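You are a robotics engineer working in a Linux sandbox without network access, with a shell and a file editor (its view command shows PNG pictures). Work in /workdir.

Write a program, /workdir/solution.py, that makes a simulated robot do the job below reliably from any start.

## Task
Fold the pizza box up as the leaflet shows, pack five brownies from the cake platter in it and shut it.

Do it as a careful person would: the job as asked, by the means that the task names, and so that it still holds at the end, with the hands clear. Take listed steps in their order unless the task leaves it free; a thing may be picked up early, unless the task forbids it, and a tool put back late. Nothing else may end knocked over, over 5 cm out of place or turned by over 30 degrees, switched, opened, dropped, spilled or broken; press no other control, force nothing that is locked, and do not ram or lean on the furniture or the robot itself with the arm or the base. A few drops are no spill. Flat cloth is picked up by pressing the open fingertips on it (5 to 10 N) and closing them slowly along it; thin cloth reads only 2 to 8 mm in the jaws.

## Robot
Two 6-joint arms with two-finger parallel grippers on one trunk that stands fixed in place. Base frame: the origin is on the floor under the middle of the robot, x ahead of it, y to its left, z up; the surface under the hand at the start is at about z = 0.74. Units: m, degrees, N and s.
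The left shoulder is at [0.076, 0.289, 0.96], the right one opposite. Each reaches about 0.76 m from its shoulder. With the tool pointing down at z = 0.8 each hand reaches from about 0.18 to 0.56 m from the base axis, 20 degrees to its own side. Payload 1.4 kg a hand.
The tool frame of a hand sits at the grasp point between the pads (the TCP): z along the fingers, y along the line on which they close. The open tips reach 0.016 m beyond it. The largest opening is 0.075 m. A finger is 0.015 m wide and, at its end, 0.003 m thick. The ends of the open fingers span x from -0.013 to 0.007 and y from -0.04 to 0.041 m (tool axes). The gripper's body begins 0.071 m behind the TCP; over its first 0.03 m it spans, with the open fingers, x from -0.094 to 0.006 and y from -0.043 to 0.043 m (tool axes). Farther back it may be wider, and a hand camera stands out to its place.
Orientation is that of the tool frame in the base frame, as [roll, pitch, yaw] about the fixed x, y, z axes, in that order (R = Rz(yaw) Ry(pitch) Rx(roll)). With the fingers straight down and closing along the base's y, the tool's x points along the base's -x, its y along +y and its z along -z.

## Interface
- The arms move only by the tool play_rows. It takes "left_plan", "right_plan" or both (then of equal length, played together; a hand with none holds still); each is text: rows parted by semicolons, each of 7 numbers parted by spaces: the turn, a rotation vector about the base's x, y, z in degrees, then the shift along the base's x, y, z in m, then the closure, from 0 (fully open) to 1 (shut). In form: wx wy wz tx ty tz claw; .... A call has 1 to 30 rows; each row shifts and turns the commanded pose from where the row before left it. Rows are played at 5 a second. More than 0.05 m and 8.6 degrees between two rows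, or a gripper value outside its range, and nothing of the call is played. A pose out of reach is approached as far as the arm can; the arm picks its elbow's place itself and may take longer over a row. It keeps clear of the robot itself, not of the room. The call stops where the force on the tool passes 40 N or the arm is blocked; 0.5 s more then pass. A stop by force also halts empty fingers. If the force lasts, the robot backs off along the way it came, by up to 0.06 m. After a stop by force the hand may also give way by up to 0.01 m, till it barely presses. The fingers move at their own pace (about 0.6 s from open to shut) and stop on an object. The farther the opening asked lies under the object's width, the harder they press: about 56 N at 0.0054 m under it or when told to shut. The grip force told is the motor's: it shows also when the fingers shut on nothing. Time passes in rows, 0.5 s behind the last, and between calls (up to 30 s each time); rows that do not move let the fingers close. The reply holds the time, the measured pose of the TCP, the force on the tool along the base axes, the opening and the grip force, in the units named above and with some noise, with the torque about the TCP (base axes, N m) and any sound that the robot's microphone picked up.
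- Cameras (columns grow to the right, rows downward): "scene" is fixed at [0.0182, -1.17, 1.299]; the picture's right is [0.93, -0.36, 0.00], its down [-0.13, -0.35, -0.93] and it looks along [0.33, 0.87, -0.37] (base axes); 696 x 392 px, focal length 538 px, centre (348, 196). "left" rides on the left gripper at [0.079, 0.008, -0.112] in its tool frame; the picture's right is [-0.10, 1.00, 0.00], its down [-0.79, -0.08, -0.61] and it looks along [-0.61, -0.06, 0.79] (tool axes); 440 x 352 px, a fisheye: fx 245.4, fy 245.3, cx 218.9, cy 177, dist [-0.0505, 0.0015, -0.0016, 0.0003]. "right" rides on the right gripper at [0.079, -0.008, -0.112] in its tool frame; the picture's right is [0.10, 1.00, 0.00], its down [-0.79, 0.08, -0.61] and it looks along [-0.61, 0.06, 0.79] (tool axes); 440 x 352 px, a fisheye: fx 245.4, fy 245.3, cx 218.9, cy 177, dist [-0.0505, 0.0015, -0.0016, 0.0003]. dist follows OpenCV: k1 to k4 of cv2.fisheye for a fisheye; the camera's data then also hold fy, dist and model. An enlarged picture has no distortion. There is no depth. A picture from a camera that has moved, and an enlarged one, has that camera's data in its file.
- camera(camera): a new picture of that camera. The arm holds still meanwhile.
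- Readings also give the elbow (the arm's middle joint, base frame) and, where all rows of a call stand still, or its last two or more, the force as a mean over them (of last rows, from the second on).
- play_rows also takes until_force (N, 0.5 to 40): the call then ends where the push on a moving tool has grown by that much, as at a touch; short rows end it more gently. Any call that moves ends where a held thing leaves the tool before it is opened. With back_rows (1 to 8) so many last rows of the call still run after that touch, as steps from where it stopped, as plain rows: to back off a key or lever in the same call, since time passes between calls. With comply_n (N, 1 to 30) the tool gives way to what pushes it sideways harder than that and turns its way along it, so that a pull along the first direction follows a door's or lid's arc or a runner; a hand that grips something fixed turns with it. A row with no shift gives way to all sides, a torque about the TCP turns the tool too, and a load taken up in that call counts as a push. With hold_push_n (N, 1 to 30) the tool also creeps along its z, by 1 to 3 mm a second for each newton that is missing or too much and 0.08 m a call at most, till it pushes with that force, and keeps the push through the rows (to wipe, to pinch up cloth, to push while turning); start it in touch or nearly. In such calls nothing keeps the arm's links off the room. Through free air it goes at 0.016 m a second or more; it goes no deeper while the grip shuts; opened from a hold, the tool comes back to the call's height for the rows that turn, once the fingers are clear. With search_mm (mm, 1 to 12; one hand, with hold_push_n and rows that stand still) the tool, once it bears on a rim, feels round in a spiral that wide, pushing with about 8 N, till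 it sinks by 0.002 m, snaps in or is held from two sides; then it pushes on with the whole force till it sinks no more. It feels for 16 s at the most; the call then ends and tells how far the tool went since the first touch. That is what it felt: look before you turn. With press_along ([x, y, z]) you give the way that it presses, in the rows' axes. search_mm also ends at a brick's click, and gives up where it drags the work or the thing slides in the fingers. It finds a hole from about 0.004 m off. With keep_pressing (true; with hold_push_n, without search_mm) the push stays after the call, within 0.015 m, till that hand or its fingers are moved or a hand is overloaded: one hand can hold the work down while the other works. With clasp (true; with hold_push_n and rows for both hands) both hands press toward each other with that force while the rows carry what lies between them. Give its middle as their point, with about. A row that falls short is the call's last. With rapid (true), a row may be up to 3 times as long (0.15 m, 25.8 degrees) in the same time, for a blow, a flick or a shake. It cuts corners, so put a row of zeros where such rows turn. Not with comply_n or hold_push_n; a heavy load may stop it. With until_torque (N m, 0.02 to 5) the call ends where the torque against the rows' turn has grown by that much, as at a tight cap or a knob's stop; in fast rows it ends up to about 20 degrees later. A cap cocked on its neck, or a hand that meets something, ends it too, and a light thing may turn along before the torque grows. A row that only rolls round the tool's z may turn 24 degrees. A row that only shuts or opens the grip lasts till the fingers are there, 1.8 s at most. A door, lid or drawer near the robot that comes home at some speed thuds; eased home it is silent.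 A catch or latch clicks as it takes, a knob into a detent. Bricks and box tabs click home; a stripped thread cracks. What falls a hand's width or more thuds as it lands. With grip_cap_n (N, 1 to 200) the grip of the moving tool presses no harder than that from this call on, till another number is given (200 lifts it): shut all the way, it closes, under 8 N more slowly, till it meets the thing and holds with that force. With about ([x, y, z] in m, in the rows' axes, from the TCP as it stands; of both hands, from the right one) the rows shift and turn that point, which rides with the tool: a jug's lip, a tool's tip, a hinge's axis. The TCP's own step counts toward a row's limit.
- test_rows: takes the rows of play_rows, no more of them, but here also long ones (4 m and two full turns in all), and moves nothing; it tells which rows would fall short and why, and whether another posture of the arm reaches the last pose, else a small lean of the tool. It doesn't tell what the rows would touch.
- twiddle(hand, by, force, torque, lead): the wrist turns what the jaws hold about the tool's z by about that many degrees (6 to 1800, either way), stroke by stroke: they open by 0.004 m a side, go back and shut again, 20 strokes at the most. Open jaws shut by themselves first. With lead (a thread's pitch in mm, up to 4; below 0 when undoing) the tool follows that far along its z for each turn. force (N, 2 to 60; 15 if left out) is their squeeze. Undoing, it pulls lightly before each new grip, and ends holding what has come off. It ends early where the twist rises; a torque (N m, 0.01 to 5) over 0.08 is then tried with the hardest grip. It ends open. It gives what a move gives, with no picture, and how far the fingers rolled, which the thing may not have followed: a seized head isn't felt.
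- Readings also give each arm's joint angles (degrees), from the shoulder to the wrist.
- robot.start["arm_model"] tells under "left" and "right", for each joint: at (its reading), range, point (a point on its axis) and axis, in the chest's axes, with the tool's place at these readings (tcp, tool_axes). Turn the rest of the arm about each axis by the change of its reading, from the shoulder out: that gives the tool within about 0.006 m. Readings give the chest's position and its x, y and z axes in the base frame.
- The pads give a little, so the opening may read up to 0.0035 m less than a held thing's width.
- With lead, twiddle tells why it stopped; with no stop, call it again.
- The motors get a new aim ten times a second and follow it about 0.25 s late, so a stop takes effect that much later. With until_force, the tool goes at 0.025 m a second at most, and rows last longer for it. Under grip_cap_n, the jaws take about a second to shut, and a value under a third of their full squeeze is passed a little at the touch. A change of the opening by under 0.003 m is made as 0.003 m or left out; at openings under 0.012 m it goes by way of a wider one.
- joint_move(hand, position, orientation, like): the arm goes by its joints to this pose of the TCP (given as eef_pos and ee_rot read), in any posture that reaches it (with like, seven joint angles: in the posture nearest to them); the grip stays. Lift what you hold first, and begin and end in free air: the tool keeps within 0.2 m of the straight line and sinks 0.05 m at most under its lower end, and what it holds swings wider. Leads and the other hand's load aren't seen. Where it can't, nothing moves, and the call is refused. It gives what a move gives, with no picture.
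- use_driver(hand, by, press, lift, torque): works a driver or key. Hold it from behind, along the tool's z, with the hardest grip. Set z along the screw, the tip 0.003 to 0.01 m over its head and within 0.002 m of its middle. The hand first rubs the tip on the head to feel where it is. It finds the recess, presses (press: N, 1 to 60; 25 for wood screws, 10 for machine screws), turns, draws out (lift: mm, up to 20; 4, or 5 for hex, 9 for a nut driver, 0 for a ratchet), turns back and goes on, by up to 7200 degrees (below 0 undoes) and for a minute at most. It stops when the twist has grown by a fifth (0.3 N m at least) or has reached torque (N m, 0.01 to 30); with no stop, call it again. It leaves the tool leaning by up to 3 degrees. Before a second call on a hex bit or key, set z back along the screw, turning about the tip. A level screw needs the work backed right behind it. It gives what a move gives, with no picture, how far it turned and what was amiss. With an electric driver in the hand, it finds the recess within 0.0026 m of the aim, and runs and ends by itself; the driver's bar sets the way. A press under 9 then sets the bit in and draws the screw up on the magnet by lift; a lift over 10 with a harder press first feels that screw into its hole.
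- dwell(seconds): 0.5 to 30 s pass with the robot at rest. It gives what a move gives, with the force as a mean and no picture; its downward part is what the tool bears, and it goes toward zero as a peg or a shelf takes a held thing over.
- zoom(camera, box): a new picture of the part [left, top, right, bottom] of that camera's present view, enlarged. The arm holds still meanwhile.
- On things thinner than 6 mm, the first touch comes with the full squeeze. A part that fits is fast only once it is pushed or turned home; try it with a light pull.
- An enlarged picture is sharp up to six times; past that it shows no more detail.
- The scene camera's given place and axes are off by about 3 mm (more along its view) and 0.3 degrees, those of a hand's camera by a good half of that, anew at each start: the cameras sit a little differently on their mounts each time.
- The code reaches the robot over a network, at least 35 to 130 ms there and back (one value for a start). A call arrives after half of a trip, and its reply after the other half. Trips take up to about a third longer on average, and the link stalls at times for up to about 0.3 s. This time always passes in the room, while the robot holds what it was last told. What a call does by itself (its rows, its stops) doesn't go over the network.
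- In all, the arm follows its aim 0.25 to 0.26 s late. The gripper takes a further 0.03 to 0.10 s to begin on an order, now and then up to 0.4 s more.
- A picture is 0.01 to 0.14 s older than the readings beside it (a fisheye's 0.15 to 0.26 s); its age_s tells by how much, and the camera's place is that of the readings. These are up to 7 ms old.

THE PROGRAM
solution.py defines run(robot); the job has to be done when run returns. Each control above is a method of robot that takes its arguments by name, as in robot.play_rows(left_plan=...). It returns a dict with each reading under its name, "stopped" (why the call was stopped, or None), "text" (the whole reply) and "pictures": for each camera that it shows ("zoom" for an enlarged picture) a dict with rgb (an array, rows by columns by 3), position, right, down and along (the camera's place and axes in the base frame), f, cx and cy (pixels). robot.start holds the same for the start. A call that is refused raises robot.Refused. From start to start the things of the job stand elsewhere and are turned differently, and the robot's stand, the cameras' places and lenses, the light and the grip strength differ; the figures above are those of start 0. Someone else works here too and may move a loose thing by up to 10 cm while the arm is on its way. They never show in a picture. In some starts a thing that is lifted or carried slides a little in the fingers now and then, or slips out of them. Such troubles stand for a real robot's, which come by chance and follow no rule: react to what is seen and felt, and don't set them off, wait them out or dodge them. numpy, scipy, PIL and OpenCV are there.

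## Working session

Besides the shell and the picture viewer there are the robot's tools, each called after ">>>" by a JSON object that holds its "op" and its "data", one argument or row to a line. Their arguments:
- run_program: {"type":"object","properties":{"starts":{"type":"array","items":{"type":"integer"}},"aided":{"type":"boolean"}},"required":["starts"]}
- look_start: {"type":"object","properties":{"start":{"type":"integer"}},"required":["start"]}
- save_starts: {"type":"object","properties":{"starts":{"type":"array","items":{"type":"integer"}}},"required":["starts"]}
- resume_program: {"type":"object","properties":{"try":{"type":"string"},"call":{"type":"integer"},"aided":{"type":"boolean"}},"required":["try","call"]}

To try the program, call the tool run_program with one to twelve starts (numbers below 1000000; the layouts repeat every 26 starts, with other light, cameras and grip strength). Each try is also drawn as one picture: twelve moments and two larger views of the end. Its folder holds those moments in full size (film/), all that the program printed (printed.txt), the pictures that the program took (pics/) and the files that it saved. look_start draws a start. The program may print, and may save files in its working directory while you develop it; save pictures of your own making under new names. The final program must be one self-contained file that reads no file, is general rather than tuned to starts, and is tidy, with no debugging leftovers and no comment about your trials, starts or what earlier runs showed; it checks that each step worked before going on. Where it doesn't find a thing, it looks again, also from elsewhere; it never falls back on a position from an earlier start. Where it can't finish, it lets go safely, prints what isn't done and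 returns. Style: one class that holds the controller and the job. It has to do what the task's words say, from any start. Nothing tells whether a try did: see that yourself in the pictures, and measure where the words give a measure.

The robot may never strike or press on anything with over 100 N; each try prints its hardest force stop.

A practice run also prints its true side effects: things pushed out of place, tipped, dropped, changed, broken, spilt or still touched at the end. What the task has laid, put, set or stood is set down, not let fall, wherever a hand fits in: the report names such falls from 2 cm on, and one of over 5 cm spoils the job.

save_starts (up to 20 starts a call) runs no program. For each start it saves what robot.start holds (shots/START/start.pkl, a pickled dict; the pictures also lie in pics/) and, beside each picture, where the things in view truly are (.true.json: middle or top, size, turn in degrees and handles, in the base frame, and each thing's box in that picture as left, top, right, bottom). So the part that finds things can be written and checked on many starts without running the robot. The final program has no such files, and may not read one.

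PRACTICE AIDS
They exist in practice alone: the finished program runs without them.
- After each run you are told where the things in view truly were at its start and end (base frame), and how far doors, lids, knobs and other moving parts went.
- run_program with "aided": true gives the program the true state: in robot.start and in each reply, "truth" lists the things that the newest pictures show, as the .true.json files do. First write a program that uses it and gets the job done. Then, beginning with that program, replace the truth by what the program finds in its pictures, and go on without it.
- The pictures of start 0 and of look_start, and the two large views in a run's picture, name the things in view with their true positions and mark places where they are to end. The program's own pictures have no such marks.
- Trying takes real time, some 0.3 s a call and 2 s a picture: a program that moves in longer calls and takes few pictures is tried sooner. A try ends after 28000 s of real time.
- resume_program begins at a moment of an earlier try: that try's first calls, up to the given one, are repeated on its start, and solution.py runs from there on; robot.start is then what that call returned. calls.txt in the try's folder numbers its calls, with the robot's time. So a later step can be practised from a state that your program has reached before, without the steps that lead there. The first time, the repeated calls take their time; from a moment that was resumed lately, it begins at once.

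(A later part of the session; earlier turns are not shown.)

```bash
cd /workdir; cat src/a_head.py src/b_see.py
```

```text
"""Fold a pizza box from its flat blank, pack five brownies in it and shut it.

Frames: "base" is the robot's frame. The "box" frame sits on the table under the middle of the box's floor,
with X across the box (away from the robot), Y toward its front wall and Z up. Lengths are in m, forces in N,
angles in degrees except in the arm's joints and in the estimator's state, which are in radians.
"""
import re
from collections import namedtuple
from functools import partial
from itertools import product

import cv2
import numpy as np
from scipy.ndimage import map_coordinates
from scipy.spatial.transform import Rotation

HANDS = ('left', 'right')
OTHER = {'left': 'right', 'right': 'left'}
X, Y, Z = np.eye(3)
TABLE = 0.74
CARD = 0.003
OPEN = 0.075
TIP = np.array([-0.001, 0, 0.016])      # between the fingers' ends, in the tool frame
NONE = np.zeros(3)


# ---------------------------------------------------------------- rotations

def vec(*values):
    return np.array(values, float)


def spin(rotvec):
    """Rotation matrix of a rotation vector in radians. Like the functions of the arms, it also takes stacks."""
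    rotvec = np.asarray(rotvec, float)
    return Rotation.from_rotvec(rotvec.reshape(-1, 3)).as_matrix().reshape(*rotvec.shape, 3)


def turn(axis, degrees):
    return spin(np.radians(degrees)[..., None] * axis)


def apply(matrix, vector):
    return (matrix @ vector[..., None])[..., 0]


def undo(matrix):
    return np.swapaxes(matrix, -1, -2)


def rotvec_of(matrix):
    return Rotation.from_matrix(matrix).as_rotvec()


def cos(degrees):
    return np.cos(np.radians(degrees))


def sin(degrees):
    return np.sin(np.radians(degrees))


def attitude(yaw=0, pitch=0, roll=0):
    """Tool pointing down. At yaw 0 it closes along Y, with its camera toward -X; pitch swings the tips to +X."""
    return turn(Z, yaw) @ turn(Y, -pitch) @ turn(X, roll) @ np.diag([-1.0, 1.0, -1.0])


# ---------------------------------------------------------------- the arms

UPPER_ARM, FOREARM, WRIST, ELBOW_BEND = 0.264, 0.25224, 0.074, np.radians(13.76)
WRIST_TO_TCP = vec(0.044, 0, 0.1663)
JOINT_RANGE = np.radians([[-148, 148], [-88, 118], [2, 175], [-88, 88], [-88, 88], [-118, 118]])
STIFFNESS = vec(80, 80, 80, 10, 10, 10)                    # of the motors, N m / rad
BORNE = np.triu(np.ones((6, 6))) * vec(0, 1.5, 1.0, 0.45, 0.4, 0.8)      # the links' masses that each joint bears
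FLEX = 0.07                                                # of the links, as a share of the motors' give
MOST_STRAIN = 0.084                                        # a command farther from the tool counts as a blocked arm
FRICTION_LAG = np.radians([0.2, 0.6, 0.5, 0.3, 0.4, 0.35])
# The robot keeps the commanded hand (these points of it, in the tool frame) away from a ledge of its trunk.
HULL = np.array([[x, side * y, z] for side in (-1, 1) for x, y, z in (
    (0.004, 0.04, 0.012), (0.004, 0.05, -0.03), (-0.035, 0.054, -0.029), (-0.093, 0.06, -0.063), (0.004, 0.061, -0.058),
    (-0.092, 0.023, -0.095), (0.004, 0.035, -0.104), (0.042, 0.003, -0.135), (0.097, 0.002, -0.124), (-0.052, 0.036, -0.203))])
LEDGE = vec(0, 0, 0.8295), vec(0.144, 1, 0.0255)           # its middle and half size
LEDGE_GAP = 0.024
CORNERS = np.array([corner for corner in product((-1, 0, 1), repeat=3) if corner.count(0) < 2])


# Middles and half sizes of the boxes round a hand, in its tool frame, that the other arm is kept out of.
BULK = (np.array([[-0.0365, 0, -0.039], [-0.045, 0, -0.1325], [0.0625, 0, -0.1325]]),
        np.array([[0.0485, 0.024, 0.051], [0.055, 0.055, 0.0525], [0.0525, 0.015, 0.0275]]))


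def outside(points, middle, half):
    """How far points are from a box."""
    x, y, z = (np.abs(points[..., k] - middle[..., k]) - half[..., k] for k in range(3))
    return np.sqrt(sum(np.maximum(part, 0) ** 2 for part in (x, y, z))) + np.minimum(np.maximum(np.maximum(x, y), z), 0)


def finger_faces(width):
    """The wedge that holds both fingers, in the tool frame: outward normals and their distances."""
    normals = np.array([[0, 0, 1], [1, 0, 0], [-1, 0, 0.6], [0, 1, 0.2], [0, -1, 0.2], [0, 0, -1]])
    lengths = np.linalg.norm(normals, axis=1)
    return normals / lengths[:, None], vec(0.016, 0.007, 0.0196, width / 2 + 0.0062, width / 2 + 0.0062, 0.071) / lengths


def forward(root, q):
    """TCP position and orientation, Jacobian, the joints' torque from the arm's weight, and the forearm's ends."""
    q = np.moveaxis(q, -1, 0)[..., None]
    swing = spin(q[0] * Z)
    outward, across, up = swing[..., 0], swing[..., 1], swing[..., 2]
    shoulder = root + 0.02 * outward
    elbow = shoulder + UPPER_ARM * (np.sin(q[1]) * outward + np.cos(q[1]) * Z)
    slope = q[1] + q[2] - ELBOW_BEND
    wrist = elbow + FOREARM * (np.sin(slope) * outward + np.cos(slope) * Z)
    link = swing @ spin((q[1] + q[2] + q[3]) * Y)
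    centre = wrist + WRIST * link[..., 2]
    tool = link @ spin(q[4] * X) @ spin(q[5] * Z)
    tcp = centre + tool @ WRIST_TO_TCP
    points = np.stack([shoulder - 0.02 * outward, shoulder, elbow, wrist, centre, centre], -2)
    axes = np.stack([up, across, across, across, link[..., 0], tool[..., 2]], -2)
    jacobian = undo(np.concatenate([np.cross(axes, tcp[..., None, :] - points), axes], -1))
    middles = np.stack([shoulder, (shoulder + elbow) / 2, (elbow + wrist) / 2, centre, centre, (centre + tcp) / 2], -2)
    moments = BORNE @ middles - BORNE.sum(1)[:, None] * points
    return tcp, tool, jacobian, (np.cross(moments, -9.8 * Z) * axes).sum(-1), points[..., 2:4, :]


def inverse(root, tcp, tool):
    """Joint angles for a TCP pose, and how many m of reach are to spare."""
    x, y, z = np.moveaxis(tcp - tool @ WRIST_TO_TCP - root, -1, 0)
    swing = np.arctan2(y, x)
    local = spin(-swing[..., None] * Z) @ tool
    pitch = np.arctan2(local[..., 0, 2], local[..., 2, 2]) % (2 * np.pi)
    out, up = np.hypot(x, y) - 0.02 - WRIST * np.sin(pitch), z - WRIST * np.cos(pitch)
    bend = np.arccos(np.clip((out ** 2 + up ** 2 - UPPER_ARM ** 2 - FOREARM ** 2) / (2 * UPPER_ARM * FOREARM), -1, 1))
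    shoulder = np.arctan2(out, up) - np.arctan2(FOREARM * np.sin(bend), UPPER_ARM + FOREARM * np.cos(bend))
    elbow = bend + ELBOW_BEND
    q = np.stack([swing, shoulder, elbow, pitch - shoulder - elbow, -np.arcsin(np.clip(local[..., 1, 2], -1, 1)),
                  np.arctan2(local[..., 1, 0], local[..., 1, 1])], -1)
    return q, UPPER_ARM + FOREARM - np.hypot(out, up)


# ---------------------------------------------------------------- the blank

Panel = namedtuple('Panel', 'parent hinge outward outline')


def make_panels():
    """The blank's panels as it lies flat, parents before their children."""
    def both(*half):
        return list(half) + [(-x, y) for x, y in half[::-1]]

    panels = {
        'floor': (None, (0, 0), (0, 1), both((0.0964, 0.1015), (0.0964, -0.1015))),
        'front wall': ('floor', (0, 0.1015), (0, 1), both((0.098, 0.1525), (0.098, 0.1015))),
        'wall top': ('front wall', (0, 0.1525), (0, 1), both((0.094, 0.1593), (0.094, 0.1525))),
        'inner wall': ('wall top', (0, 0.1593), (0, 1), both(
            (0.035, 0.2075), (0.037, 0.2105), (0.07, 0.2105), (0.072, 0.2075), (0.094, 0.2075), (0.094, 0.1593))),
        'back wall': ('floor', (0, -0.1015), (0, -1), both((0.097, -0.1015), (0.097, -0.1525))),
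        'lid': ('back wall', (0, -0.1525), (0, -1), both((0.0935, -0.1525), (0.0935, -0.3457))),
        'flap': ('lid', (0, -0.3457), (0, -1), both((0.088, -0.3457), (0.076, -0.3887))),
    }
    for side, k in (('far', 1), ('near', -1)):
        for name, parent, hinge, outward, outline in (
                ('side', 'floor', (0.0964, 0), (1, 0),
                 [(0.0964, 0.099), (0.148, 0.099), (0.148, -0.099), (0.0964, -0.099)]),
                ('front ear', side + ' side', (0.123, 0.098), (0, 1),
                 [(0.0995, 0.098), (0.0995, 0.1597), (0.136, 0.1597), (0.146, 0.14), (0.146, 0.098)]),
                ('back ear', side + ' side', (0.123, -0.098), (0, -1),
                 [(0.0995, -0.098), (0.0995, -0.157), (0.136, -0.157), (0.146, -0.137), (0.146, -0.098)]),
                ('wing', 'lid', (0.092, -0.265), (1, 0),
                 [(0.092, -0.159), (0.101, -0.1605), (0.109, -0.1655), (0.118, -0.1745), (0.1275, -0.1885),
                  (0.1355, -0.205), (0.1355, -0.322), (0.092, -0.34)])):
            panels[side + ' ' + name] = (parent, (k * hinge[0], hinge[1]), (k * outward[0], outward[1]),
                                         [(k * x, y) for x, y in outline])
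    return {name: Panel(parent, vec(*hinge, 0), vec(*outward, 0), np.c_[outline, np.zeros(len(outline))])
            for name, (parent, hinge, outward, outline) in panels.items()}


def make_rim(spacing=0.005):
    """Points along all the panels' edges: panel number, place, direction along and out of the edge."""
    rim = []
    for number, panel in enumerate(PANELS.values()):
        corners = panel.outline
        sense = np.sign(np.cross(corners, np.roll(corners, -1, 0)).sum())
        for a, b in zip(corners, np.roll(corners, -1, 0)):
            length = np.linalg.norm(b - a)
            count, along = int(length / spacing), (b - a) / length
            rim += [(number, a + (b - a) * (i + 0.5) / count, along, sense * np.cross(along, Z)) for i in range(count)]
    return [np.array(column) for column in zip(*rim)]


def make_stencils():
    """Each panel's shape on a grid of 1 mm, with the flat blank's origin at (400, 400)."""
    stencils = np.zeros((len(PANELS), 800, 800), np.uint8)
    for stencil, panel in zip(stencils, PANELS.values()):
        cv2.fillPoly(stencil, [np.round(panel.outline[:, :2] * 1000 + 400).astype(np.int32)], 1)
    return stencils.astype(bool)


def hangs_on(name, hinge):
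    return name is not None and (name == hinge or hangs_on(PANELS[name].parent, hinge))


PANELS = make_panels()
NAMES = list(PANELS)
HINGES = NAMES[1:]
MOVED_BY = np.array([[hangs_on(name, hinge) for hinge in HINGES] for name in NAMES])
RIM_PANEL, RIM_POINT, RIM_ALONG, RIM_OUT = make_rim()
STENCILS = make_stencils()


def fold_blank(angles):
    """Rotation and shift that take each panel from the flat blank into the box frame, for hinge angles in rad."""
    turns, shifts = [np.eye(3)], [CARD / 2 * Z]
    for name, angle in zip(HINGES, angles):
        panel = PANELS[name]
        parent = NAMES.index(panel.parent)
        local = spin(angle * np.cross(panel.outward, Z))
        turns.append(turns[parent] @ local)
        shifts.append(shifts[parent] + turns[parent] @ (panel.hinge - local @ panel.hinge))
    return np.array(turns), np.array(shifts)


def cast(shape, origin, rays):
    """How far along each ray the first panel is met, in units of the ray's length; inf where there is none."""
    nearest = np.full(len(rays), np.inf)
    for stencil, rotation, shift in zip(STENCILS, *shape):
        start, way = (origin - shift) @ rotation, rays @ rotation
        reach = -start[2] / np.where(np.abs(way[:, 2]) < 1e-9, 1e-9, way[:, 2])
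        cell = np.clip((start[:2] + reach[:, None] * way[:, :2]) * 1000 + 400.5, 0, 799).astype(int)
        nearest = np.where(stencil[cell[:, 1], cell[:, 0]] & (reach > 0), np.minimum(nearest, reach), nearest)
    return nearest


def outline_from(shape, eye):
    """The edge points that are seen from eye: panel number, place, direction along the edge, and whether the
    surroundings rather than more card lie behind them."""
    turns, shifts = shape[0][RIM_PANEL], shape[1][RIM_PANEL]
    point, along, out = (np.einsum('nij,nj->ni', turns, v) for v in (RIM_POINT, RIM_ALONG, RIM_OUT))
    point, normal = point + shifts, turns[:, :, 2]
    aside = np.cross(along, point - eye)
    aside *= (np.where((aside * out).sum(1) < 0, -1, 1) / np.linalg.norm(aside, axis=1))[:, None]
    distance = np.linalg.norm(point - eye, axis=1)
    margin = (0.001 + distance * 0.012)[:, None] * aside
    outside, inside = (cast(shape, eye, point + k * margin - eye) for k in (1, -1))
    gap = 0.012 / distance
    seen = (outside > 1 + gap) & (inside > 1 - gap) & np.isfinite(inside)
    point = point + CARD / 2 * np.sign((aside * normal).sum(1))[:, None] * normal
    return RIM_PANEL[seen], point[seen], aside[seen], along[seen], np.isinf(outside[seen])


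# ---------------------------------------------------------------- pictures

def project(picture, points):
    """Pixels of points that are given in the axes of a fisheye camera."""
    radius = np.hypot(points[..., 0], points[..., 1]) + 1e-12
    angle = np.arctan2(radius, points[..., 2])
    scale = angle * np.polyval([*picture['dist'][::-1], 1], angle ** 2) / radius
    return np.stack([picture['f'] * points[..., 0] * scale + picture['cx'],
                     picture['fy'] * points[..., 1] * scale + picture['cy']], -1)


def sample(image, pixels):
    return map_coordinates(image, [pixels[..., 1], pixels[..., 0]], order=1, cval=0)


def colour_planes(rgb):
    """Red minus blue, the same as a share of both, and brightness."""
    smooth = cv2.GaussianBlur(rgb.astype(np.float32), (0, 0), 0.7)
    red, blue = smooth[..., 0], smooth[..., 2]
    return red - blue, (red - blue) / (red + blue + 8), smooth.max(2)


def find_edges(planes, pixels, normals, reach):
    """Look along each normal for the step from card to its surroundings: offset, found, and open to view."""
    steps = np.arange(-reach - 3, reach + 3.01, 0.5)
    lines = pixels[:, None] + steps[:, None] * normals[:, None]
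    tint, warmth, light = (sample(plane, lines) for plane in planes)
    drop = tint[:, 4:-8] - tint[:, 8:-4]
    valid = (warmth[:, :-12] > 0.14) & (warmth[:, 12:] < 0.12) & (light[:, 12:] > DARK)
    best = (drop * valid * (1 - 0.3 * np.abs(steps[6:-6]) / reach)).argmax(1)
    rows, inner = np.arange(len(best)), np.clip(best, 1, drop.shape[1] - 2)
    before, peak, after = (drop[rows, inner + k] for k in (-1, 0, 1))
    offset = steps[inner + 6] + 0.5 * np.clip(0.5 * (before - after) / np.minimum(before - 2 * peak + after, -1e-3), -1, 1)
    middle = len(steps) // 2
    clear = (light[:, middle + 6] > DARK) & ((light[:, middle - 6] > DARK) | (warmth[:, middle - 6] > 0.14))
    return offset, valid[rows, inner] & (peak > 10) & (best == inner), clear


def find_fingertip(planes, pixel):
    """Apex of the dark finger that ends near pixel, or None unless it stands out against card all round."""
    left, top = np.round(pixel).astype(int) - 14
    _, warmth, light = (cv2.resize(plane[top:top + 28, left:left + 28], None, fx=4, fy=4) for plane in planes)
    ground, finger = np.median(light[:16]), np.percentile(light[-16:], 10)
    dark = light < (ground + finger) / 2
    if ground < finger + 60 or dark[:16].any() or np.mean(warmth[~dark] > 0.14) < 0.93:
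        return None
    labels = cv2.connectedComponents(dark.astype(np.uint8))[1]
    rows, columns = np.nonzero(labels == np.bincount(labels[dark]).argmax())
    return vec(left + (columns[rows < rows.min() + 4].mean() + 0.5) / 4 - 0.5, top + rows.min() / 4 - 0.5)


DARK = 75

# The estimator's state. Per arm: joint offsets, sag per N m, shift of its root, shift and turn of its camera.
ARM = {'left': slice(0, 21), 'right': slice(21, 42)}
ARM_SPREAD = np.r_[np.radians([2, 2, 2, 4, 3, 3]), 0, 0.002, 0.002, 0.008, 0.008, 0.004, [0.006] * 3, [0.002] * 3, [0.004] * 3]
BOX = slice(42, 45)                 # x, y and yaw of the box frame
FOLDS = slice(45, 59)               # the hinges' angles
WOBBLE = slice(59, 65)              # what the arm's model misses in a single picture
WOBBLE_SPREAD = np.r_[[0.001] * 3, [0.004] * 3]


class GiveUp(Exception):
    """The job cannot be carried on."""


Way = namedtuple('Way', 'tcp tool width wrench')                # a waypoint: true pose, opening, push on the world
Choice = namedtuple('Choice', 'cost hand phases')               # one way to do a step; phases() gives lists of waypoints
Brace = namedtuple('Brace', 'spot tool press')                  # how shut fingers hold the box down, in the box frame


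def stack(ways):
    return Way(*map(np.array, zip(*ways)))


def lifted(way, height):
    """The same pose, so much higher and touching nothing."""
    return way._replace(tcp=way.tcp + height * Z, wrench=0 * way.wrench)


class PizzaBoxJob:
    """Estimates where the box and the hands truly are, moves the soft arms, and does the job."""

    def __init__(self, robot):
        self.robot, self.reading = robot, robot.start
        self.root = {hand: vec(0.06, y, 0) + robot.start['chest position'] for hand, y in zip(HANDS, (0.3, -0.3))}
        self.state = np.zeros(WOBBLE.stop)
        self.state[BOX] = 0.4, 0, 0
        self.spread = np.diag(np.r_[ARM_SPREAD, ARM_SPREAD, 0.2, 0.2, 0.5, [0.003] * len(HINGES), WOBBLE_SPREAD] ** 2)
        self.sighted = set()
        self.lag = {hand: np.zeros(6) for hand in HANDS}
        self.aim, self.command, self.joints, self.bracing = {}, {}, {}, {}
        for hand in HANDS:
            self.rebase(hand, self.width(hand))

    # ------------------------------------------------------------ where things are

    def width(self, hand):
        return self.reading[hand + '_grip_width']

    def read_pose(self, hand):
        return (np.array(self.reading[hand + '_eef_pos']),
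                Rotation.from_euler('xyz', self.reading[hand + '_ee_rot'], degrees=True).as_matrix())

    def true_pose(self, hand, state=None, loaded=False):
        """The TCP's pose in the base frame, with the arm's errors taken out of the reading."""
        errors = (self.state if state is None else state)[ARM[hand]]
        q = inverse(self.root[hand], *self.read_pose(hand))[0]
        jacobian, weight = forward(self.root[hand], q)[2:4]
        q = q + errors[:6] + errors[6:12] * weight
        if loaded:
            q = q + FLEX * jacobian.T @ np.r_[self.reading[hand + '_contact_force'], self.reading[hand + '_ft_torque']] / STIFFNESS
        return forward(self.root[hand] + errors[12:15], q)[:2]

    def box_frame(self, state=None):
        x, y, yaw = (self.state if state is None else state)[BOX]
        return vec(x, y, TABLE), spin(yaw * Z)

    def in_box(self, hand, tip):
        """Where a point of the tool is in the box frame, and the tool's orientation there."""
        tcp, tool = self.true_pose(hand, loaded=True)
        origin, axes = self.box_frame()
        return (tcp + tool @ tip - origin) @ axes, axes.T @ tool

    def angle(self, hinge):
        return np.degrees(self.state[FOLDS][HINGES.index(hinge)])

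    def doubt(self, hinge):
        index = FOLDS.start + HINGES.index(hinge)
        return np.degrees(np.sqrt(self.spread[index, index]))

    def reset(self, index, value, spread):
        """Put a fresh guess in the place of a part of the state."""
        index = np.atleast_1d(np.arange(len(self.state))[index])
        self.state[index] = value
        self.spread[index, :] = self.spread[:, index] = 0
        self.spread[index, index] = np.square(spread)

    def expect(self, hinge, degrees, spread):
        self.reset(FOLDS.start + HINGES.index(hinge), np.radians(degrees), np.radians(spread))

    def disturb(self, shift=0.006, degrees=2):
        """The box has been touched and may have slid by about so much."""
        self.spread[BOX, BOX] += np.diag(vec(shift, shift, np.radians(degrees)) ** 2)
        self.spread[FOLDS, FOLDS] += np.diag(np.radians(1.5 * (self.state[FOLDS] > 0.1)) ** 2)

    def mount(self, hand, picture, state):
        """The camera's place and axes in the tool frame."""
        tcp, tool = self.read_pose(hand)
        errors = state[ARM[hand]]
        axes = tool.T @ np.stack([picture['right'], picture['down'], picture['along']], 1)
        return (picture['position'] - tcp) @ tool + errors[15:18], spin(errors[18:21]) @ axes

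    def eye(self, hand, picture, state):
        """The camera's place and axes in the base frame."""
        tcp, tool = self.true_pose(hand, state, loaded=np.any(self.aim[hand].wrench))
        place, axes = self.mount(hand, picture, state)
        return tcp + tool @ place + state[WOBBLE][:3], spin(state[WOBBLE][3:]) @ tool @ axes

    def eye_in_box(self, hand, picture, state):
        place, axes = self.eye(hand, picture, state)
        origin, box = self.box_frame(state)
        return (place - origin) @ box, box.T @ axes

    def slopes(self, function, state, hand):
        """Derivatives of a function of the state, by the entries that bear on this hand's camera."""
        value = function(state)
        result = np.zeros((len(value), len(state)))
        for index in np.r_[ARM[hand], BOX, WOBBLE]:
            nudged = state.copy()
            nudged[index] += 1e-5
            result[:, index] = (function(nudged) - value) / 1e-5
        return result

    def solve(self, state, slopes, misses, weights):
        """One step of the iterated Kalman filter: the state and spread that explain the misses at state."""
        information = slopes.T @ (slopes * weights[:, None])
        spread = np.linalg.solve(np.eye(len(state)) + self.spread @ information, self.spread)
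        step = spread @ (slopes.T @ (weights * (misses + slopes @ (state - self.state))))
        return self.state + step, (spread + spread.T) / 2

    def learn_fingertips(self, hand, picture):
        """Calibrate the camera's mount on the two fingertips, if both are seen against the card."""
        tips = np.array([[0.0058, side * (self.width(hand) / 2 + 0.002), 0.0148] for side in (-1, 1)])

        def pixels(state):
            place, axes = self.mount(hand, picture, state)
            return project(picture, (tips - place) @ axes).ravel()

        planes = colour_planes(picture['rgb'])
        found = [find_fingertip(planes, pixel) for pixel in pixels(self.state).reshape(2, 2)]
        if all(pixel is not None for pixel in found):
            misses = np.ravel(found) - pixels(self.state)
            if np.abs(misses).max() < 11:
                self.state, self.spread = self.solve(self.state, self.slopes(pixels, self.state, hand), misses,
                                                     1 / vec(2, 1, 2, 1) ** 2)

    def fit(self, hand, picture, state, reaches):
        """Fit the box's outline to a picture, from a first guess: state, spread, share and count of matches."""
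        planes = colour_planes(picture['rgb'])
        spread = self.spread
        for reach in reaches:
            place, axes = self.eye_in_box(hand, picture, state)
            shape = fold_blank(state[FOLDS])
            panel, point, aside, along, bare = outline_from(shape, place)
            panel, point, aside, along = panel[bare], point[bare], aside[bare], along[bare]
            pixel = project(picture, (point - place) @ axes)
            gradient = np.stack([project(picture, (point + 1e-5 * e - place) @ axes) - pixel for e in np.eye(3)], -1) / 1e-5
            normal = np.einsum('nij,nj->ni', gradient, along)[:, ::-1] * [-1, 1]
            normal *= (np.sign(np.einsum('ni,nij,nj->n', normal, gradient, aside)) / np.linalg.norm(normal, axis=1))[:, None]
            offset, found, clear = find_edges(planes, pixel, normal, reach)
            if found.sum() < 12:
                return state, spread, 0, 0
            pull = np.einsum('ni,nij->nj', normal, gradient)[found]
            panel, point, offset = panel[found], point[found], offset[found]

            def pose(trial):
                moved, turned = self.eye_in_box(hand, picture, trial)
                return np.r_[moved, rotvec_of(turned @ axes.T)]

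            slopes = -np.c_[pull, np.cross(point - place, pull)] @ self.slopes(pose, state, hand)
            for number, hinge in enumerate(HINGES):
                rotation, shift = shape[0][number + 1], shape[1][number + 1]
                swing = np.cross(rotation @ np.cross(PANELS[hinge].outward, Z), point - rotation @ PANELS[hinge].hinge - shift)
                slopes[:, FOLDS.start + number] = (pull * swing).sum(1) * MOVED_BY[panel, number]
            better = state
            for _ in range(3):
                left = offset - slopes @ (better - state)
                weights = 1 / (1 + (left / (reach / 4)) ** 2) / max(1.2, reach / 2) ** 2
                better, spread = self.solve(state, slopes, offset, weights)
            state = better
        matches = np.sum(np.abs(left) < 1.5)
        return state, spread, matches / max(np.sum(clear | found), 1), matches

    def from_above(self, hand, picture, height, corner, size, pitch):
        """The picture as laid on a level plane: rows run along the base's x and columns along its y."""
        place, axes = self.eye(hand, picture, self.state)
        rows, columns = np.indices(size)
        points = np.stack([corner[0] + rows * pitch, corner[1] + columns * pitch, np.full(size, TABLE + height)], -1)
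        pixels = project(picture, (points - place) @ axes).astype(np.float32)
        return cv2.remap(picture['rgb'], pixels[..., 0], pixels[..., 1], cv2.INTER_LINEAR)

    def search(self, hand, picture):
        """Guesses of the state, with the box wherever on the table its shape matches the picture best."""
        pitch, corner, half = 0.005, vec(-0.3, -0.85), 90
        _, warmth, light = colour_planes(self.from_above(hand, picture, CARD, corner, (280, 340), pitch))
        evidence = np.where(warmth > 0.13, 1, np.where(light > DARK, -1, 0)).astype(np.float32)
        eye = self.eye_in_box(hand, picture, self.state)[0]
        grid = np.stack([*(np.indices((2 * half + 1,) * 2) - half) * pitch, np.zeros((2 * half + 1,) * 2)], -1)
        shadow = np.isfinite(cast(fold_blank(self.state[FOLDS]), eye, grid.reshape(-1, 3) - eye))
        shadow = shadow.reshape(grid.shape[:2]).astype(np.float32)
        template = 2 * shadow - cv2.dilate(shadow, np.ones((9, 9)))
        guesses = []
        for yaw in range(-60, 61, 4):
            turned = cv2.warpAffine(template, cv2.getRotationMatrix2D((half, half), yaw, 1), template.shape)
            _, score, _, (column, row) = cv2.minMaxLoc(cv2.matchTemplate(evidence, turned, cv2.TM_CCORR))
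            guesses.append((score, *(corner + (vec(row, column) + half) * pitch), np.radians(yaw)))
        return max(guesses)[1:]

    def scan(self, hand, picture, state, hinge):
        """The state with this hinge at the angle whose silhouette agrees best with the picture."""
        _, warmth, light = colour_planes(picture['rgb'])
        place, axes = self.eye_in_box(hand, picture, state)
        index, moved = FOLDS.start + HINGES.index(hinge), MOVED_BY[RIM_PANEL, HINGES.index(hinge)]
        trials = np.repeat(state[None], 41, 0)
        trials[:, index] = np.maximum(self.state[index] + np.radians(self.doubt(hinge)) * np.linspace(-3, 3, 41), 0)
        shapes = [fold_blank(trial[FOLDS]) for trial in trials]
        owner, inset = RIM_PANEL[moved][::2], (RIM_POINT - 0.002 * RIM_OUT)[moved][::2]
        rays = np.concatenate([np.einsum('nij,nj->ni', turns[owner], inset) + shifts[owner] for turns, shifts in shapes]) - place
        pixels = project(picture, rays @ axes)
        evidence = np.where(sample(warmth, pixels) > 0.13, 1, np.where(sample(light, pixels) > DARK, -1, 0))
        scores = vec(*(evidence @ np.isfinite(cast(shape, place, rays)) for shape in shapes))
        return trials[np.argmax(scores - np.linspace(-3, 3, 41) ** 2)]

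    def observe(self, hand, picture):
        """Update the estimate from a picture. Tells whether the box was found in it."""
        self.reset(WOBBLE, 0, WOBBLE_SPREAD)
        kept = self.state.copy(), self.spread.copy()
        for anew in (True,) if hand not in self.sighted else (False, True):
            if anew:
                self.reset(BOX, self.search(hand, picture), vec(0.03, 0.03, 0.1))
            state = self.fit(hand, picture, self.state.copy(), (28, 20, 12, 7) if anew else (14, 8, 5))[0]
            for hinge in HINGES:
                if self.doubt(hinge) > 5:
                    state = self.scan(hand, picture, state, hinge)
            state, spread, share, matches = self.fit(hand, picture, state, (7, 4, 3, 3))
            self.match = share, matches, anew
            if share > 0.6 and matches > 40:
                self.state, self.spread = state, spread
                self.sighted.add(hand)
                return True
        self.state, self.spread = kept
        return False
```

```bash
cd /workdir; cat src/c_move.py src/d_job.py
```

```text
    def snap(self, hand):
        return self.robot.camera(camera=hand)['pictures'][hand]

    def look(self, hand):
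        """Find the box from where the hand is, or else from farther off."""
        side = 1 if hand == 'left' else -1
        for view in (None, (0.3, 0.1 * side, 0), (0.3, 0.25 * side, -40 * side), (0.3, -0.05 * side, -20 * side)):
            if view:
                self.let_go()
                self.glide(hand, Way(vec(*view[:2], TABLE + 0.23), attitude(view[2], -10), self.aim[hand].width, np.zeros(6)))
            picture = self.snap(hand)
            if self.observe(hand, picture):
                return picture
        raise GiveUp('the box is not to be seen')

    # ------------------------------------------------------------ what the arms can reach

    def way(self, point, tool, width, tip=TIP, force=NONE, at=None):
        """A waypoint, given in the box frame: the tool's point tip is there, and pushes with force (or at does)."""
        origin, axes = self.box_frame()
        tool = axes @ tool
        arm, force = np.broadcast_arrays(tool @ (tip if at is None else at), force @ axes.T)
        return Way(origin + point @ axes.T - tool @ tip, tool, width, np.concatenate([force, np.cross(arm, force)], -1))

    def carried(self, way, place):
        """The waypoint as it would be if the box stood at this place (x, y, yaw)."""
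        swing = spin((place[..., 2:] - self.state[BOX][2]) * Z)
        return Way(place * [1, 1, 0] + TABLE * Z + apply(swing, way.tcp - self.box_frame()[0]), swing @ way.tool, way.width,
                   np.concatenate([apply(swing, way.wrench[..., :3]), apply(swing, way.wrench[..., 3:])], -1))

    def motor_angles(self, hand, way):
        """The joints' readings at a waypoint, how far the command must lie beyond them, and the reach to spare."""
        errors = self.state[ARM[hand]]
        q, spare = inverse(self.root[hand] + errors[12:15], way.tcp, way.tool)
        jacobian, weight = forward(self.root[hand], q)[2:4]
        give = apply(undo(jacobian), way.wrench) / STIFFNESS
        strain = np.linalg.norm(apply(jacobian[..., :3, :], give), axis=-1)
        give = give * (MOST_STRAIN / np.maximum(strain, MOST_STRAIN))[..., None]
        return q - errors[:6] - errors[6:12] * weight + FLEX * give, give, np.minimum(spare - 0.004, 0.4 * (0.125 - strain))

    def margin(self, hand, way):
        """How far a waypoint is within the arm's limits, in degrees of its joints or in mm."""
        q, give, spare = self.motor_angles(hand, way)
        tcp, tool = forward(self.root[hand], q + give)[:2]
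        hull = tcp[..., None, :] + HULL @ undo(tool)
        ledge = (outside(hull, *LEDGE) - LEDGE_GAP - 0.012 * (np.abs(hull[..., 1]) > 0.22)).min(-1)
        joints = [np.minimum(a - JOINT_RANGE[:, 0], JOINT_RANGE[:, 1] - a).min(-1) for a in (q, q + give)]
        elbow = np.minimum(q, q + give)[..., 2] - ELBOW_BEND - np.radians(8)
        return np.minimum(1000 * np.minimum(spare, ledge), np.degrees(np.min([elbow, *joints], 0)))

    def occupied(self, hand, way, commanded=False):
        """The room that an arm takes up at a waypoint, as the robot reckons it."""
        q, give, _ = self.motor_angles(hand, way)
        tcp, tool, *_, forearm = forward(self.root[hand], q + give * commanded)
        halves = BULK[1] + np.asarray(way.width)[..., None, None] * np.outer(X, Y / 2)
        corners = (BULK[0][:, None] + halves[..., None, :] * CORNERS).reshape(*halves.shape[:-2], -1, 3)
        shares = np.linspace(0.4, 1, 4)
        return tcp, tool, halves, tcp[..., None, :] + corners @ undo(tool), np.c_[1 - shares, shares] @ forearm

    @staticmethod
    def between(one, other):
        """The gap in mm between two arms, each as occupied gives it."""
        gaps = [np.linalg.norm(one[4][..., None, :] - other[4][..., None, :, :], axis=-1).min((-1, -2)) - 0.09]
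        for (tcp, tool, halves, _, _), (*_, corners, forearm) in ((one, other), (other, one)):
            for points, radius in ((corners, 0), (forearm, 0.04)):
                local = (points - tcp[..., None, :]) @ tool
                gaps += [outside(local, middle, halves[..., k, None, :]).min(-1) - radius for k, middle in enumerate(BULK[0])]
        return 1000 * np.min(gaps, 0)

    def leeway(self, way, points):
        """The gap in mm between a hand at a waypoint and points that are given in the box frame."""
        origin, axes = self.box_frame()
        local = (origin + np.r_[points, [-Z]] @ axes.T - way.tcp[..., None, :]) @ way.tool
        body = np.minimum(outside(local, vec(-0.044, 0, -0.13), vec(0.05, 0.06, 0.07)),
                          outside(local, vec(0.05, 0, -0.125), vec(0.05, 0.02, 0.025)))
        local[..., 1] = np.abs(np.abs(local[..., 1]) - np.asarray(way.width)[..., None] / 2)
        normals, distances = finger_faces(0)
        return 1000 * np.minimum((local @ normals.T - distances).max(-1), body).min(-1)

    # ------------------------------------------------------------ moving the arms

    def rebase(self, hand, width, stopped=False):
        """Take the arm's present pose as the start of its next move."""
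        q = inverse(self.root[hand], *self.read_pose(hand))[0]
        beyond = self.lag[hand]
        if stopped:
            felt = np.r_[self.reading[hand + '_contact_force'], self.reading[hand + '_ft_torque']]
            beyond = -forward(self.root[hand], q)[2].T @ felt / STIFFNESS
        self.joints[hand], self.command[hand] = q, forward(self.root[hand], q + beyond)[:2]
        self.aim[hand] = Way(*self.true_pose(hand), width, np.zeros(6))

    def row_count(self, hand, way, step, by_joints):
        ends = sum(self.motor_angles(hand, stack([self.aim[hand], way]))[:2])
        tcp, tool = forward(self.root[hand], ends)[:2]
        swing = np.abs(ends[1] - ends[0]).max() / 0.23 if by_joints else np.linalg.norm(rotvec_of(tool[1] @ tool[0].T)) / 0.115
        return int(max(np.linalg.norm(tcp[1] - tcp[0]) / step, abs(way.width - self.aim[hand].width) / step, swing)) + 1

    def row(self, hand, way, share, by_joints):
        """The row that goes on to this share of the leg to a waypoint. It allows for the joints' give and friction."""
        start = self.aim[hand]
        tcp, width, wrench = (start[k] + share * (way[k] - start[k]) for k in (0, 2, 3))
        if by_joints:
            first, last = sum(self.motor_angles(hand, stack([start, way]))[:2])
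            q, give = first + (last - first) * (1 - np.cos(np.pi * share) + 2 * share) / 4, 0
        else:
            tool = spin(share * rotvec_of(way.tool @ start.tool.T)) @ start.tool
            q, give, _ = self.motor_angles(hand, Way(tcp, tool, width, wrench))
        self.lag[hand] = np.clip(self.lag[hand] + 3 * (q - self.joints[hand]), -FRICTION_LAG, FRICTION_LAG)
        (from_tcp, from_tool), (tcp, tool) = self.command[hand], forward(self.root[hand], q + give + self.lag[hand])[:2]
        self.joints[hand], self.command[hand] = q, (tcp, tool)
        return np.r_[np.degrees(rotvec_of(tool @ from_tool.T)), tcp - from_tcp, np.clip(1 - width / OPEN, 0, 1)]

    def move(self, plans, step=0.035, still=0, by_joints=False, **options):
        """Play each hand's waypoints, in step with the other's. Tells whether they were played to their end."""
        rows, legs = [], []
        for leg in range(max(map(len, plans.values()))):
            ends = {hand: ways[min(leg, len(ways) - 1)] for hand, ways in plans.items()}
            count = max(self.row_count(hand, end, step, by_joints) for hand, end in ends.items())
            for share in np.arange(1, count + 1) / count:
                row = np.array([self.row(hand, end, share, by_joints) for hand, end in ends.items()])
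                size = max(np.linalg.norm(row[:, :3], axis=1).max() / 8.5, np.linalg.norm(row[:, 3:6], axis=1).max() / 0.049)
                parts = int(size / (3 if by_joints else 1)) + 1
                rows += [row / ([parts] * 6 + [1])] * parts
                legs += [leg] * parts
            self.aim.update(ends)
        rows = np.array(rows + [rows[-1] * ([0] * 6 + [1])] * still)
        if still:                                          # the fingers answer sooner than the arm
            rows[1:, :, 6] = rows[:-1, :, 6].copy()
        for first in range(0, len(rows), 30):
            texts = {hand + '_plan': ';'.join(' '.join('%.5f' % value for value in row) for row in rows[first:first + 30, number])
                     for number, hand in enumerate(plans)}
            self.reading = self.robot.play_rows(**texts, **options, **({'rapid': True} if by_joints else {}))
            if self.reading['stopped'] or 'out of reach' in self.reading['text']:
                self.recover(plans)
                slipped = re.search(r'row (\d+).*held thing left', self.reading['stopped'] or '')
                leg = legs[min(first + int(slipped.group(1)), len(legs)) - 1] if slipped else None
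                return bool(slipped) and self.move({hand: ways[min(leg, len(ways) - 1):] for hand, ways in plans.items()},
                                                   step, still, by_joints, **options)
        return True

    def recover(self, moved):
        """After a call that fell short, go on from where the arms are, and press on the box again."""
        told = self.reading
        for hand in HANDS:
            held = self.aim[hand]
            if hand in moved or told['stopped']:
                self.rebase(hand, held.width, stopped=True)
                brace = self.bracing.pop(hand, None)
                if brace is not None:
                    self.move({hand: [held._replace(tcp=self.aim[hand].tcp)]})
                    self.bracing[hand] = brace
        self.reading = {**self.reading, 'stopped': told['stopped']}

    def settle(self, plans, tolerance=0.002, **options):
        """Move through free air, and correct the last pose till it is met. Tells whether it nearly is."""
        self.move(plans, still=1, **options)
        for attempt in range(3):
            for hand, ways in plans.items():
                self.rebase(hand, ways[-1].width)
            miss = max(np.linalg.norm(self.aim[hand].tcp - ways[-1].tcp) for hand, ways in plans.items())
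            if miss < tolerance or attempt == 2:
                return miss < max(tolerance, 0.005)
            self.move({hand: ways[-1:] for hand, ways in plans.items()}, still=1)

    def glide(self, hand, way, tolerance=0.02, **others):
        """Travel to a waypoint in free air, over the top of the box; the other hand travels along or makes room."""
        other, start = OTHER[hand], self.aim[hand]
        if not others and other not in self.bracing:
            path = stack([end._replace(tcp=tcp) for end in (start, way) for tcp in np.linspace(start.tcp, way.tcp, 6)[2:]])
            if self.between(self.occupied(hand, path), self.occupied(other, self.aim[other])).min() < 15:
                self.park(other)
        return self.settle({name: self.over_the_box(name, end) for name, end in {hand: way, **others}.items()},
                           tolerance, step=0.06, by_joints=True)

    def over_the_box(self, hand, way):
        height = TABLE + max(0.045 + self.rim()[:, 2].max(), 0.075)
        return [lifted(end, max(height - end.tcp[2], 0)) for end in (self.aim[hand], way) if end.tcp[2] < height - 0.01] + [way]

    def park(self, hand):
        spot = Way(vec(0.3, 0.45 if hand == 'left' else -0.45, TABLE + 0.24), attitude(), OPEN, np.zeros(6))
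        if np.linalg.norm(self.aim[hand].tcp - spot.tcp) > 0.03:
            self.settle({hand: self.over_the_box(hand, spot)}, 0.03, step=0.06, by_joints=True)

    # ------------------------------------------------------------ laying the box ready for a step

    def survey(self):
        """Find the blank, and calibrate both arms on it from several sides."""
        for hand in HANDS:
            self.reset(BOX, self.search(hand, self.reading['pictures'][hand]), vec(0.03, 0.03, 0.1))
        for hand, side in zip(HANDS, (1, -1)):
            self.park(OTHER[hand])
            middle = self.state[BOX][1] - 0.09
            for x, y, height, yaw, pitch in ((0.3, 0.05, 0.24, 0, -15), (0.33, 0.17, 0.16, -80, 0), (0.36, 0.05, 0.1, 35, 5)):
                self.glide(hand, Way(vec(x, np.clip(middle * side + y, -0.03, 0.35) * side, TABLE + height),
                                     attitude(yaw * side, pitch), OPEN, np.zeros(6)))
                self.learn_fingertips(hand, self.look(hand))
        self.nearest = self.state[BOX][0] - 0.06       # the table is known only where the blank has lain

    def rim(self, hinge=None, angle=None):
        """Points on the edges of all panels, in the box frame; a hinge may be supposed to stand at another angle."""
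        folds = self.state[FOLDS].copy()
        if hinge:
            folds[HINGES.index(hinge)] = np.radians(angle)
        turns, shifts = fold_blank(folds)
        return apply(turns[RIM_PANEL], RIM_POINT) + shifts[RIM_PANEL]

    def obstacles(self, hinge=None):
        """Points on the raised panels that stay where they are, and points that the hinge's panels pass through."""
        moved = MOVED_BY[RIM_PANEL, HINGES.index(hinge)] if hinge else np.zeros(len(RIM_PANEL), bool)
        fixed = self.rim()[~moved]
        swept = [self.rim(hinge, angle)[moved][::3] for angle in range(15, 170, 15) if hinge and hinge != 'front wall']
        return fixed[fixed[:, 2] > 0.008][::2], np.concatenate([np.zeros((0, 3))] + swept)

    def brace_way(self, brace, force=NONE):
        return self.way(brace.spot, brace.tool, 0, force=force - brace.press * Z)

    def braces(self, hand, spots, press, obstacles):
        """The ways in which a hand can press on one of the spots without touching the obstacles, and their costs."""
        side = 1 if hand == 'right' else -1
        x, y, yaw, pitch, roll = np.array([(*spot, yaw, *tilt) for spot, yaw, tilt in product(
            spots, (0, 45, -45, 90, -90), ((0, 0), (18, 0), (0, 18), (18, 18), (32, 10), (0, 30)))]).T
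        found = Brace(np.c_[x, y, np.full(len(x), CARD)], turn(Y, -pitch) @ turn(X, side * roll) @ attitude(side * yaw), press)
        gap = self.leeway(self.brace_way(found), obstacles)
        fits = gap >= min(gap.max(), 6)
        cost = 0.015 * np.abs(yaw) + 0.08 * np.hypot(pitch, roll) + 0.3 * np.maximum(14 - gap, 0)
        return Brace(found.spot[fits], found.tool[fits], press), cost[fits]

    def room(self, places):
        """How many mm the box would have to spare at these places, toward the platter and the table's edge."""
        rim = self.rim()[::2]
        far = (rim[:, 0] * np.cos(places[:, 2:]) - rim[:, 1] * np.sin(places[:, 2:]) - 0.008 * (rim[:, 2] > 0.012)).max(1)
        return 1000 * np.minimum(self.platter_edge - far - places[:, 0], places[:, 0] - self.nearest + 0.01)

    def plan(self, choices, places, effort, spots, press, hinge):
        """The best of the places, the choices and the other hand's braces, and the least margin that goes with them."""
        def worth(margin):
            return np.minimum(np.minimum(margin, 14), 3 * margin)

        fixed, swept = self.obstacles(hinge)
        room, holders, best = self.room(places), {}, (-np.inf,)
        for choice in choices:
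            phases, other = choice.phases(), OTHER[choice.hand]
            ways = stack(phases[0][:1] + [way for phase in phases[1:] for way in phase[::-5][::-1]])
            there = self.carried(ways, places[:, None])
            fingers = there.tcp + TIP[2] * there.tool[..., 2] + (ways.width[:, None] / 2 + 0.005) * np.abs(there.tool[..., 1])
            platter = 1000 * (self.platter_edge - fingers[..., 0] + 0.5 * np.maximum(fingers[..., 2] - TABLE - 0.03, 0))
            margin = np.minimum(self.margin(choice.hand, there), platter).min(1)
            margin = np.minimum(np.minimum(margin, room), self.leeway(ways, fixed).min() + 3)
            cost = effort + choice.cost
            if (worth(margin) - cost).max() <= best[0] + (4 if press else 0):
                continue
            brace = None
            if press:
                if other not in holders:
                    options, costs = self.braces(other, spots, press, np.r_[fixed, swept])
                    holders[other] = options, costs, self.margin(other, self.carried(self.brace_way(options), places[:, None]))
                options, costs, reach = holders[other]
                likely = places[np.argmax(worth(np.minimum(margin, reach.max(1))) - cost)]
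                worker = self.occupied(choice.hand, self.carried(Way(*(part[:, None] for part in ways)), likely), True)
                holder = self.carried(self.brace_way(options), likely)
                gap = np.min([*self.between(worker, self.occupied(other, holder)),
                              *self.between(worker, self.occupied(other, holder, True)),
                              *self.between([part[[0, -1]] for part in worker], self.occupied(other, lifted(holder, 0.09)))], 0)
                origin, axes = self.box_frame()
                twist = np.abs(np.cross(ways.tcp[:, None] - origin - options.spot @ axes.T, ways.wrench[:, None, :3])[..., 2]).max(0)
                if other in self.bracing:
                    held = self.bracing[other]
                    costs = costs + 3 * np.any((options.spot != held.spot) | np.any(options.tool != held.tool, -1), -1)
                margin, cost = np.minimum(np.minimum(margin[:, None], reach), gap - 4), cost[:, None] + costs + 4 * twist
            index = np.unravel_index(np.argmax(worth(margin) - cost), margin.shape)
            if press:
                brace = Brace(options.spot[index[1]], options.tool[index[1]], press)
            best = max(best, (worth(margin[index]) - cost[index], margin[index], index[0], choice, brace), key=lambda entry: entry[0])
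        return best[1:]

    def arrange(self, choices, spots=(), press=0, hinge=None, elsewhere=False):
        """Pick one of the choices, slide the box to where that is in reach, and bring the hands to their posts."""
        for attempt in range(4):
            here = self.state[BOX].copy()
            places = np.array([here, *product(np.arange(self.platter_edge - 0.11, self.nearest, -0.012),
                                              (0, 0.05, 0.1, 0.15), np.radians([0, -6, 6]))])[:None if attempt < 3 else 1]
            away = np.abs(places - here)
            effort = (away @ [30, 10, 0] + np.abs(places - [0, 0.08, 0]) @ [0, 10, 12] + 7) * np.any(away, 1)
            effort += 40 * (away[:, 0] < 0.012) * (elsewhere and attempt == 0)
            margin, index, choice, brace = self.plan(choices, places[:1], effort[:1], spots, press, hinge)
            if margin < (3 if attempt else 9) or effort[0]:
                margin, index, choice, brace = self.plan(choices, places, effort, spots, press, hinge)
            if index == 0:
                break
            self.slide_box(places[index])
        if margin < -8:
            raise GiveUp('there is no place on the table where the box can be worked on')
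        other = OTHER[choice.hand]
        if not (brace and other in self.bracing and all(map(np.array_equal, brace, self.bracing[other]))):
            self.let_go()
        self.glide(choice.hand, choice.phases()[0][0])
        if brace and not self.bracing:
            self.brace(other, brace)
        self.look(choice.hand)
        return choice

    def brace(self, hand, brace):
        """Bring the shut fingers down on the box and press."""
        way = self.brace_way(brace)
        if self.settle({hand: self.over_the_box(hand, lifted(way, 0.02))}, 0.006, step=0.06, by_joints=True):
            self.move({hand: [lifted(way, height) for height in (0.012, 0.006, 0)]
                       + [way._replace(wrench=share * way.wrench) for share in (0.15, 0.35, 0.65, 1)]})
            self.bracing[hand] = brace

    def let_go(self):
        """Lift the hand that holds the box down, if one does."""
        for hand in list(self.bracing):
            del self.bracing[hand]
            way = self.aim[hand]._replace(tcp=self.true_pose(hand, loaded=True)[0])
            self.settle({hand: [self.aim[hand]._replace(wrench=0.4 * way.wrench), lifted(way, 0.006), lifted(way, 0.1)]}, 0.03)
            self.disturb(0.002, 0.5)

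    def push(self, hand, ways, **options):
        """Move a hand against the box, while the hand that holds it down pushes back."""
        plans, other = {hand: ways}, OTHER[hand]
        if other in self.bracing:
            held, forces = self.aim[other], stack(ways).wrench[:, :3] * [-0.6, -0.6, 0] - self.bracing[other].press * Z
            plans[other] = [held._replace(wrench=np.r_[force, np.cross(held.tool @ TIP, force)]) for force in forces]
        return self.move(plans, **options)

    def slide_box(self, place):
        """Slide the box to a place (x, y, yaw) with a finger of each hand on it."""
        self.let_go()
        start, braces = self.state[BOX].copy(), {}
        for hand, rows in (('left', (0.13, 0.04) if self.angle('wall top') < 4 else (0.04, 0)), ('right', (-0.24, -0.19))):
            options, costs = self.braces(hand, list(product((0, -0.04, 0.04), rows)), 12, self.obstacles()[0])
            margins = self.margin(hand, self.carried(self.brace_way(options), np.array([[start], [place]]))).min(0)
            best = np.argmax(np.minimum(margins, 14) - costs + 20 * np.abs(options.spot[:, 1] + 0.09))
            braces[hand] = Brace(options.spot[best], options.tool[best], 9)

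        def touch(hand, height=0.0, force=NONE):
            return self.way(braces[hand].spot + height * Z, braces[hand].tool, 0, force=force)

        def touching():
            return {hand: brace._replace(spot=self.in_box(hand, TIP)[0] * [1, 1, 0] + CARD * Z) for hand, brace in braces.items()}

        self.glide('left', touch('left', 0.025), 0.008, right=touch('right', 0.025))
        self.move({hand: [touch(hand, *step) for step in ((0.014,), (0.007,), (0,), (0, -4 * Z), (0, -9 * Z))] for hand in HANDS})
        braces = touching()
        count = int(np.linalg.norm((place - start) * [1, 1, 0.25]) / 0.015) + 2
        plans, pulls = {hand: [] for hand in HANDS}, {}
        for share in np.arange(1, count + 1) / count:
            self.state[BOX] = start + share * (place - start)
            for hand in HANDS:
                heading = np.r_[(place - start)[:2], 0] @ self.box_frame()[1] + (place - start)[2] * np.cross(Z, braces[hand].spot)
                pulls[hand] = 5 * heading / (np.linalg.norm(heading) + 0.002)
                plans[hand].append(self.brace_way(braces[hand], pulls[hand]))
        self.move(plans, still=1)
        for _ in range(2):
            short = {hand: braces[hand].spot - brace.spot for hand, brace in touching().items()}
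            if max(map(np.linalg.norm, short.values())) > 0.004:
                pulls = {hand: pulls[hand] + 200 * short[hand] for hand in HANDS}
                self.move({hand: [self.brace_way(braces[hand], pulls[hand])] for hand in HANDS}, still=1)
        braces = touching()
        self.settle({hand: [touch(hand, force=-6 * Z), touch(hand, 0.005), touch(hand, 0.11)._replace(width=OPEN)]
                     for hand in HANDS}, 0.02)
        self.disturb(0.01, 3)
        for hand in HANDS:
            self.look(hand)
```

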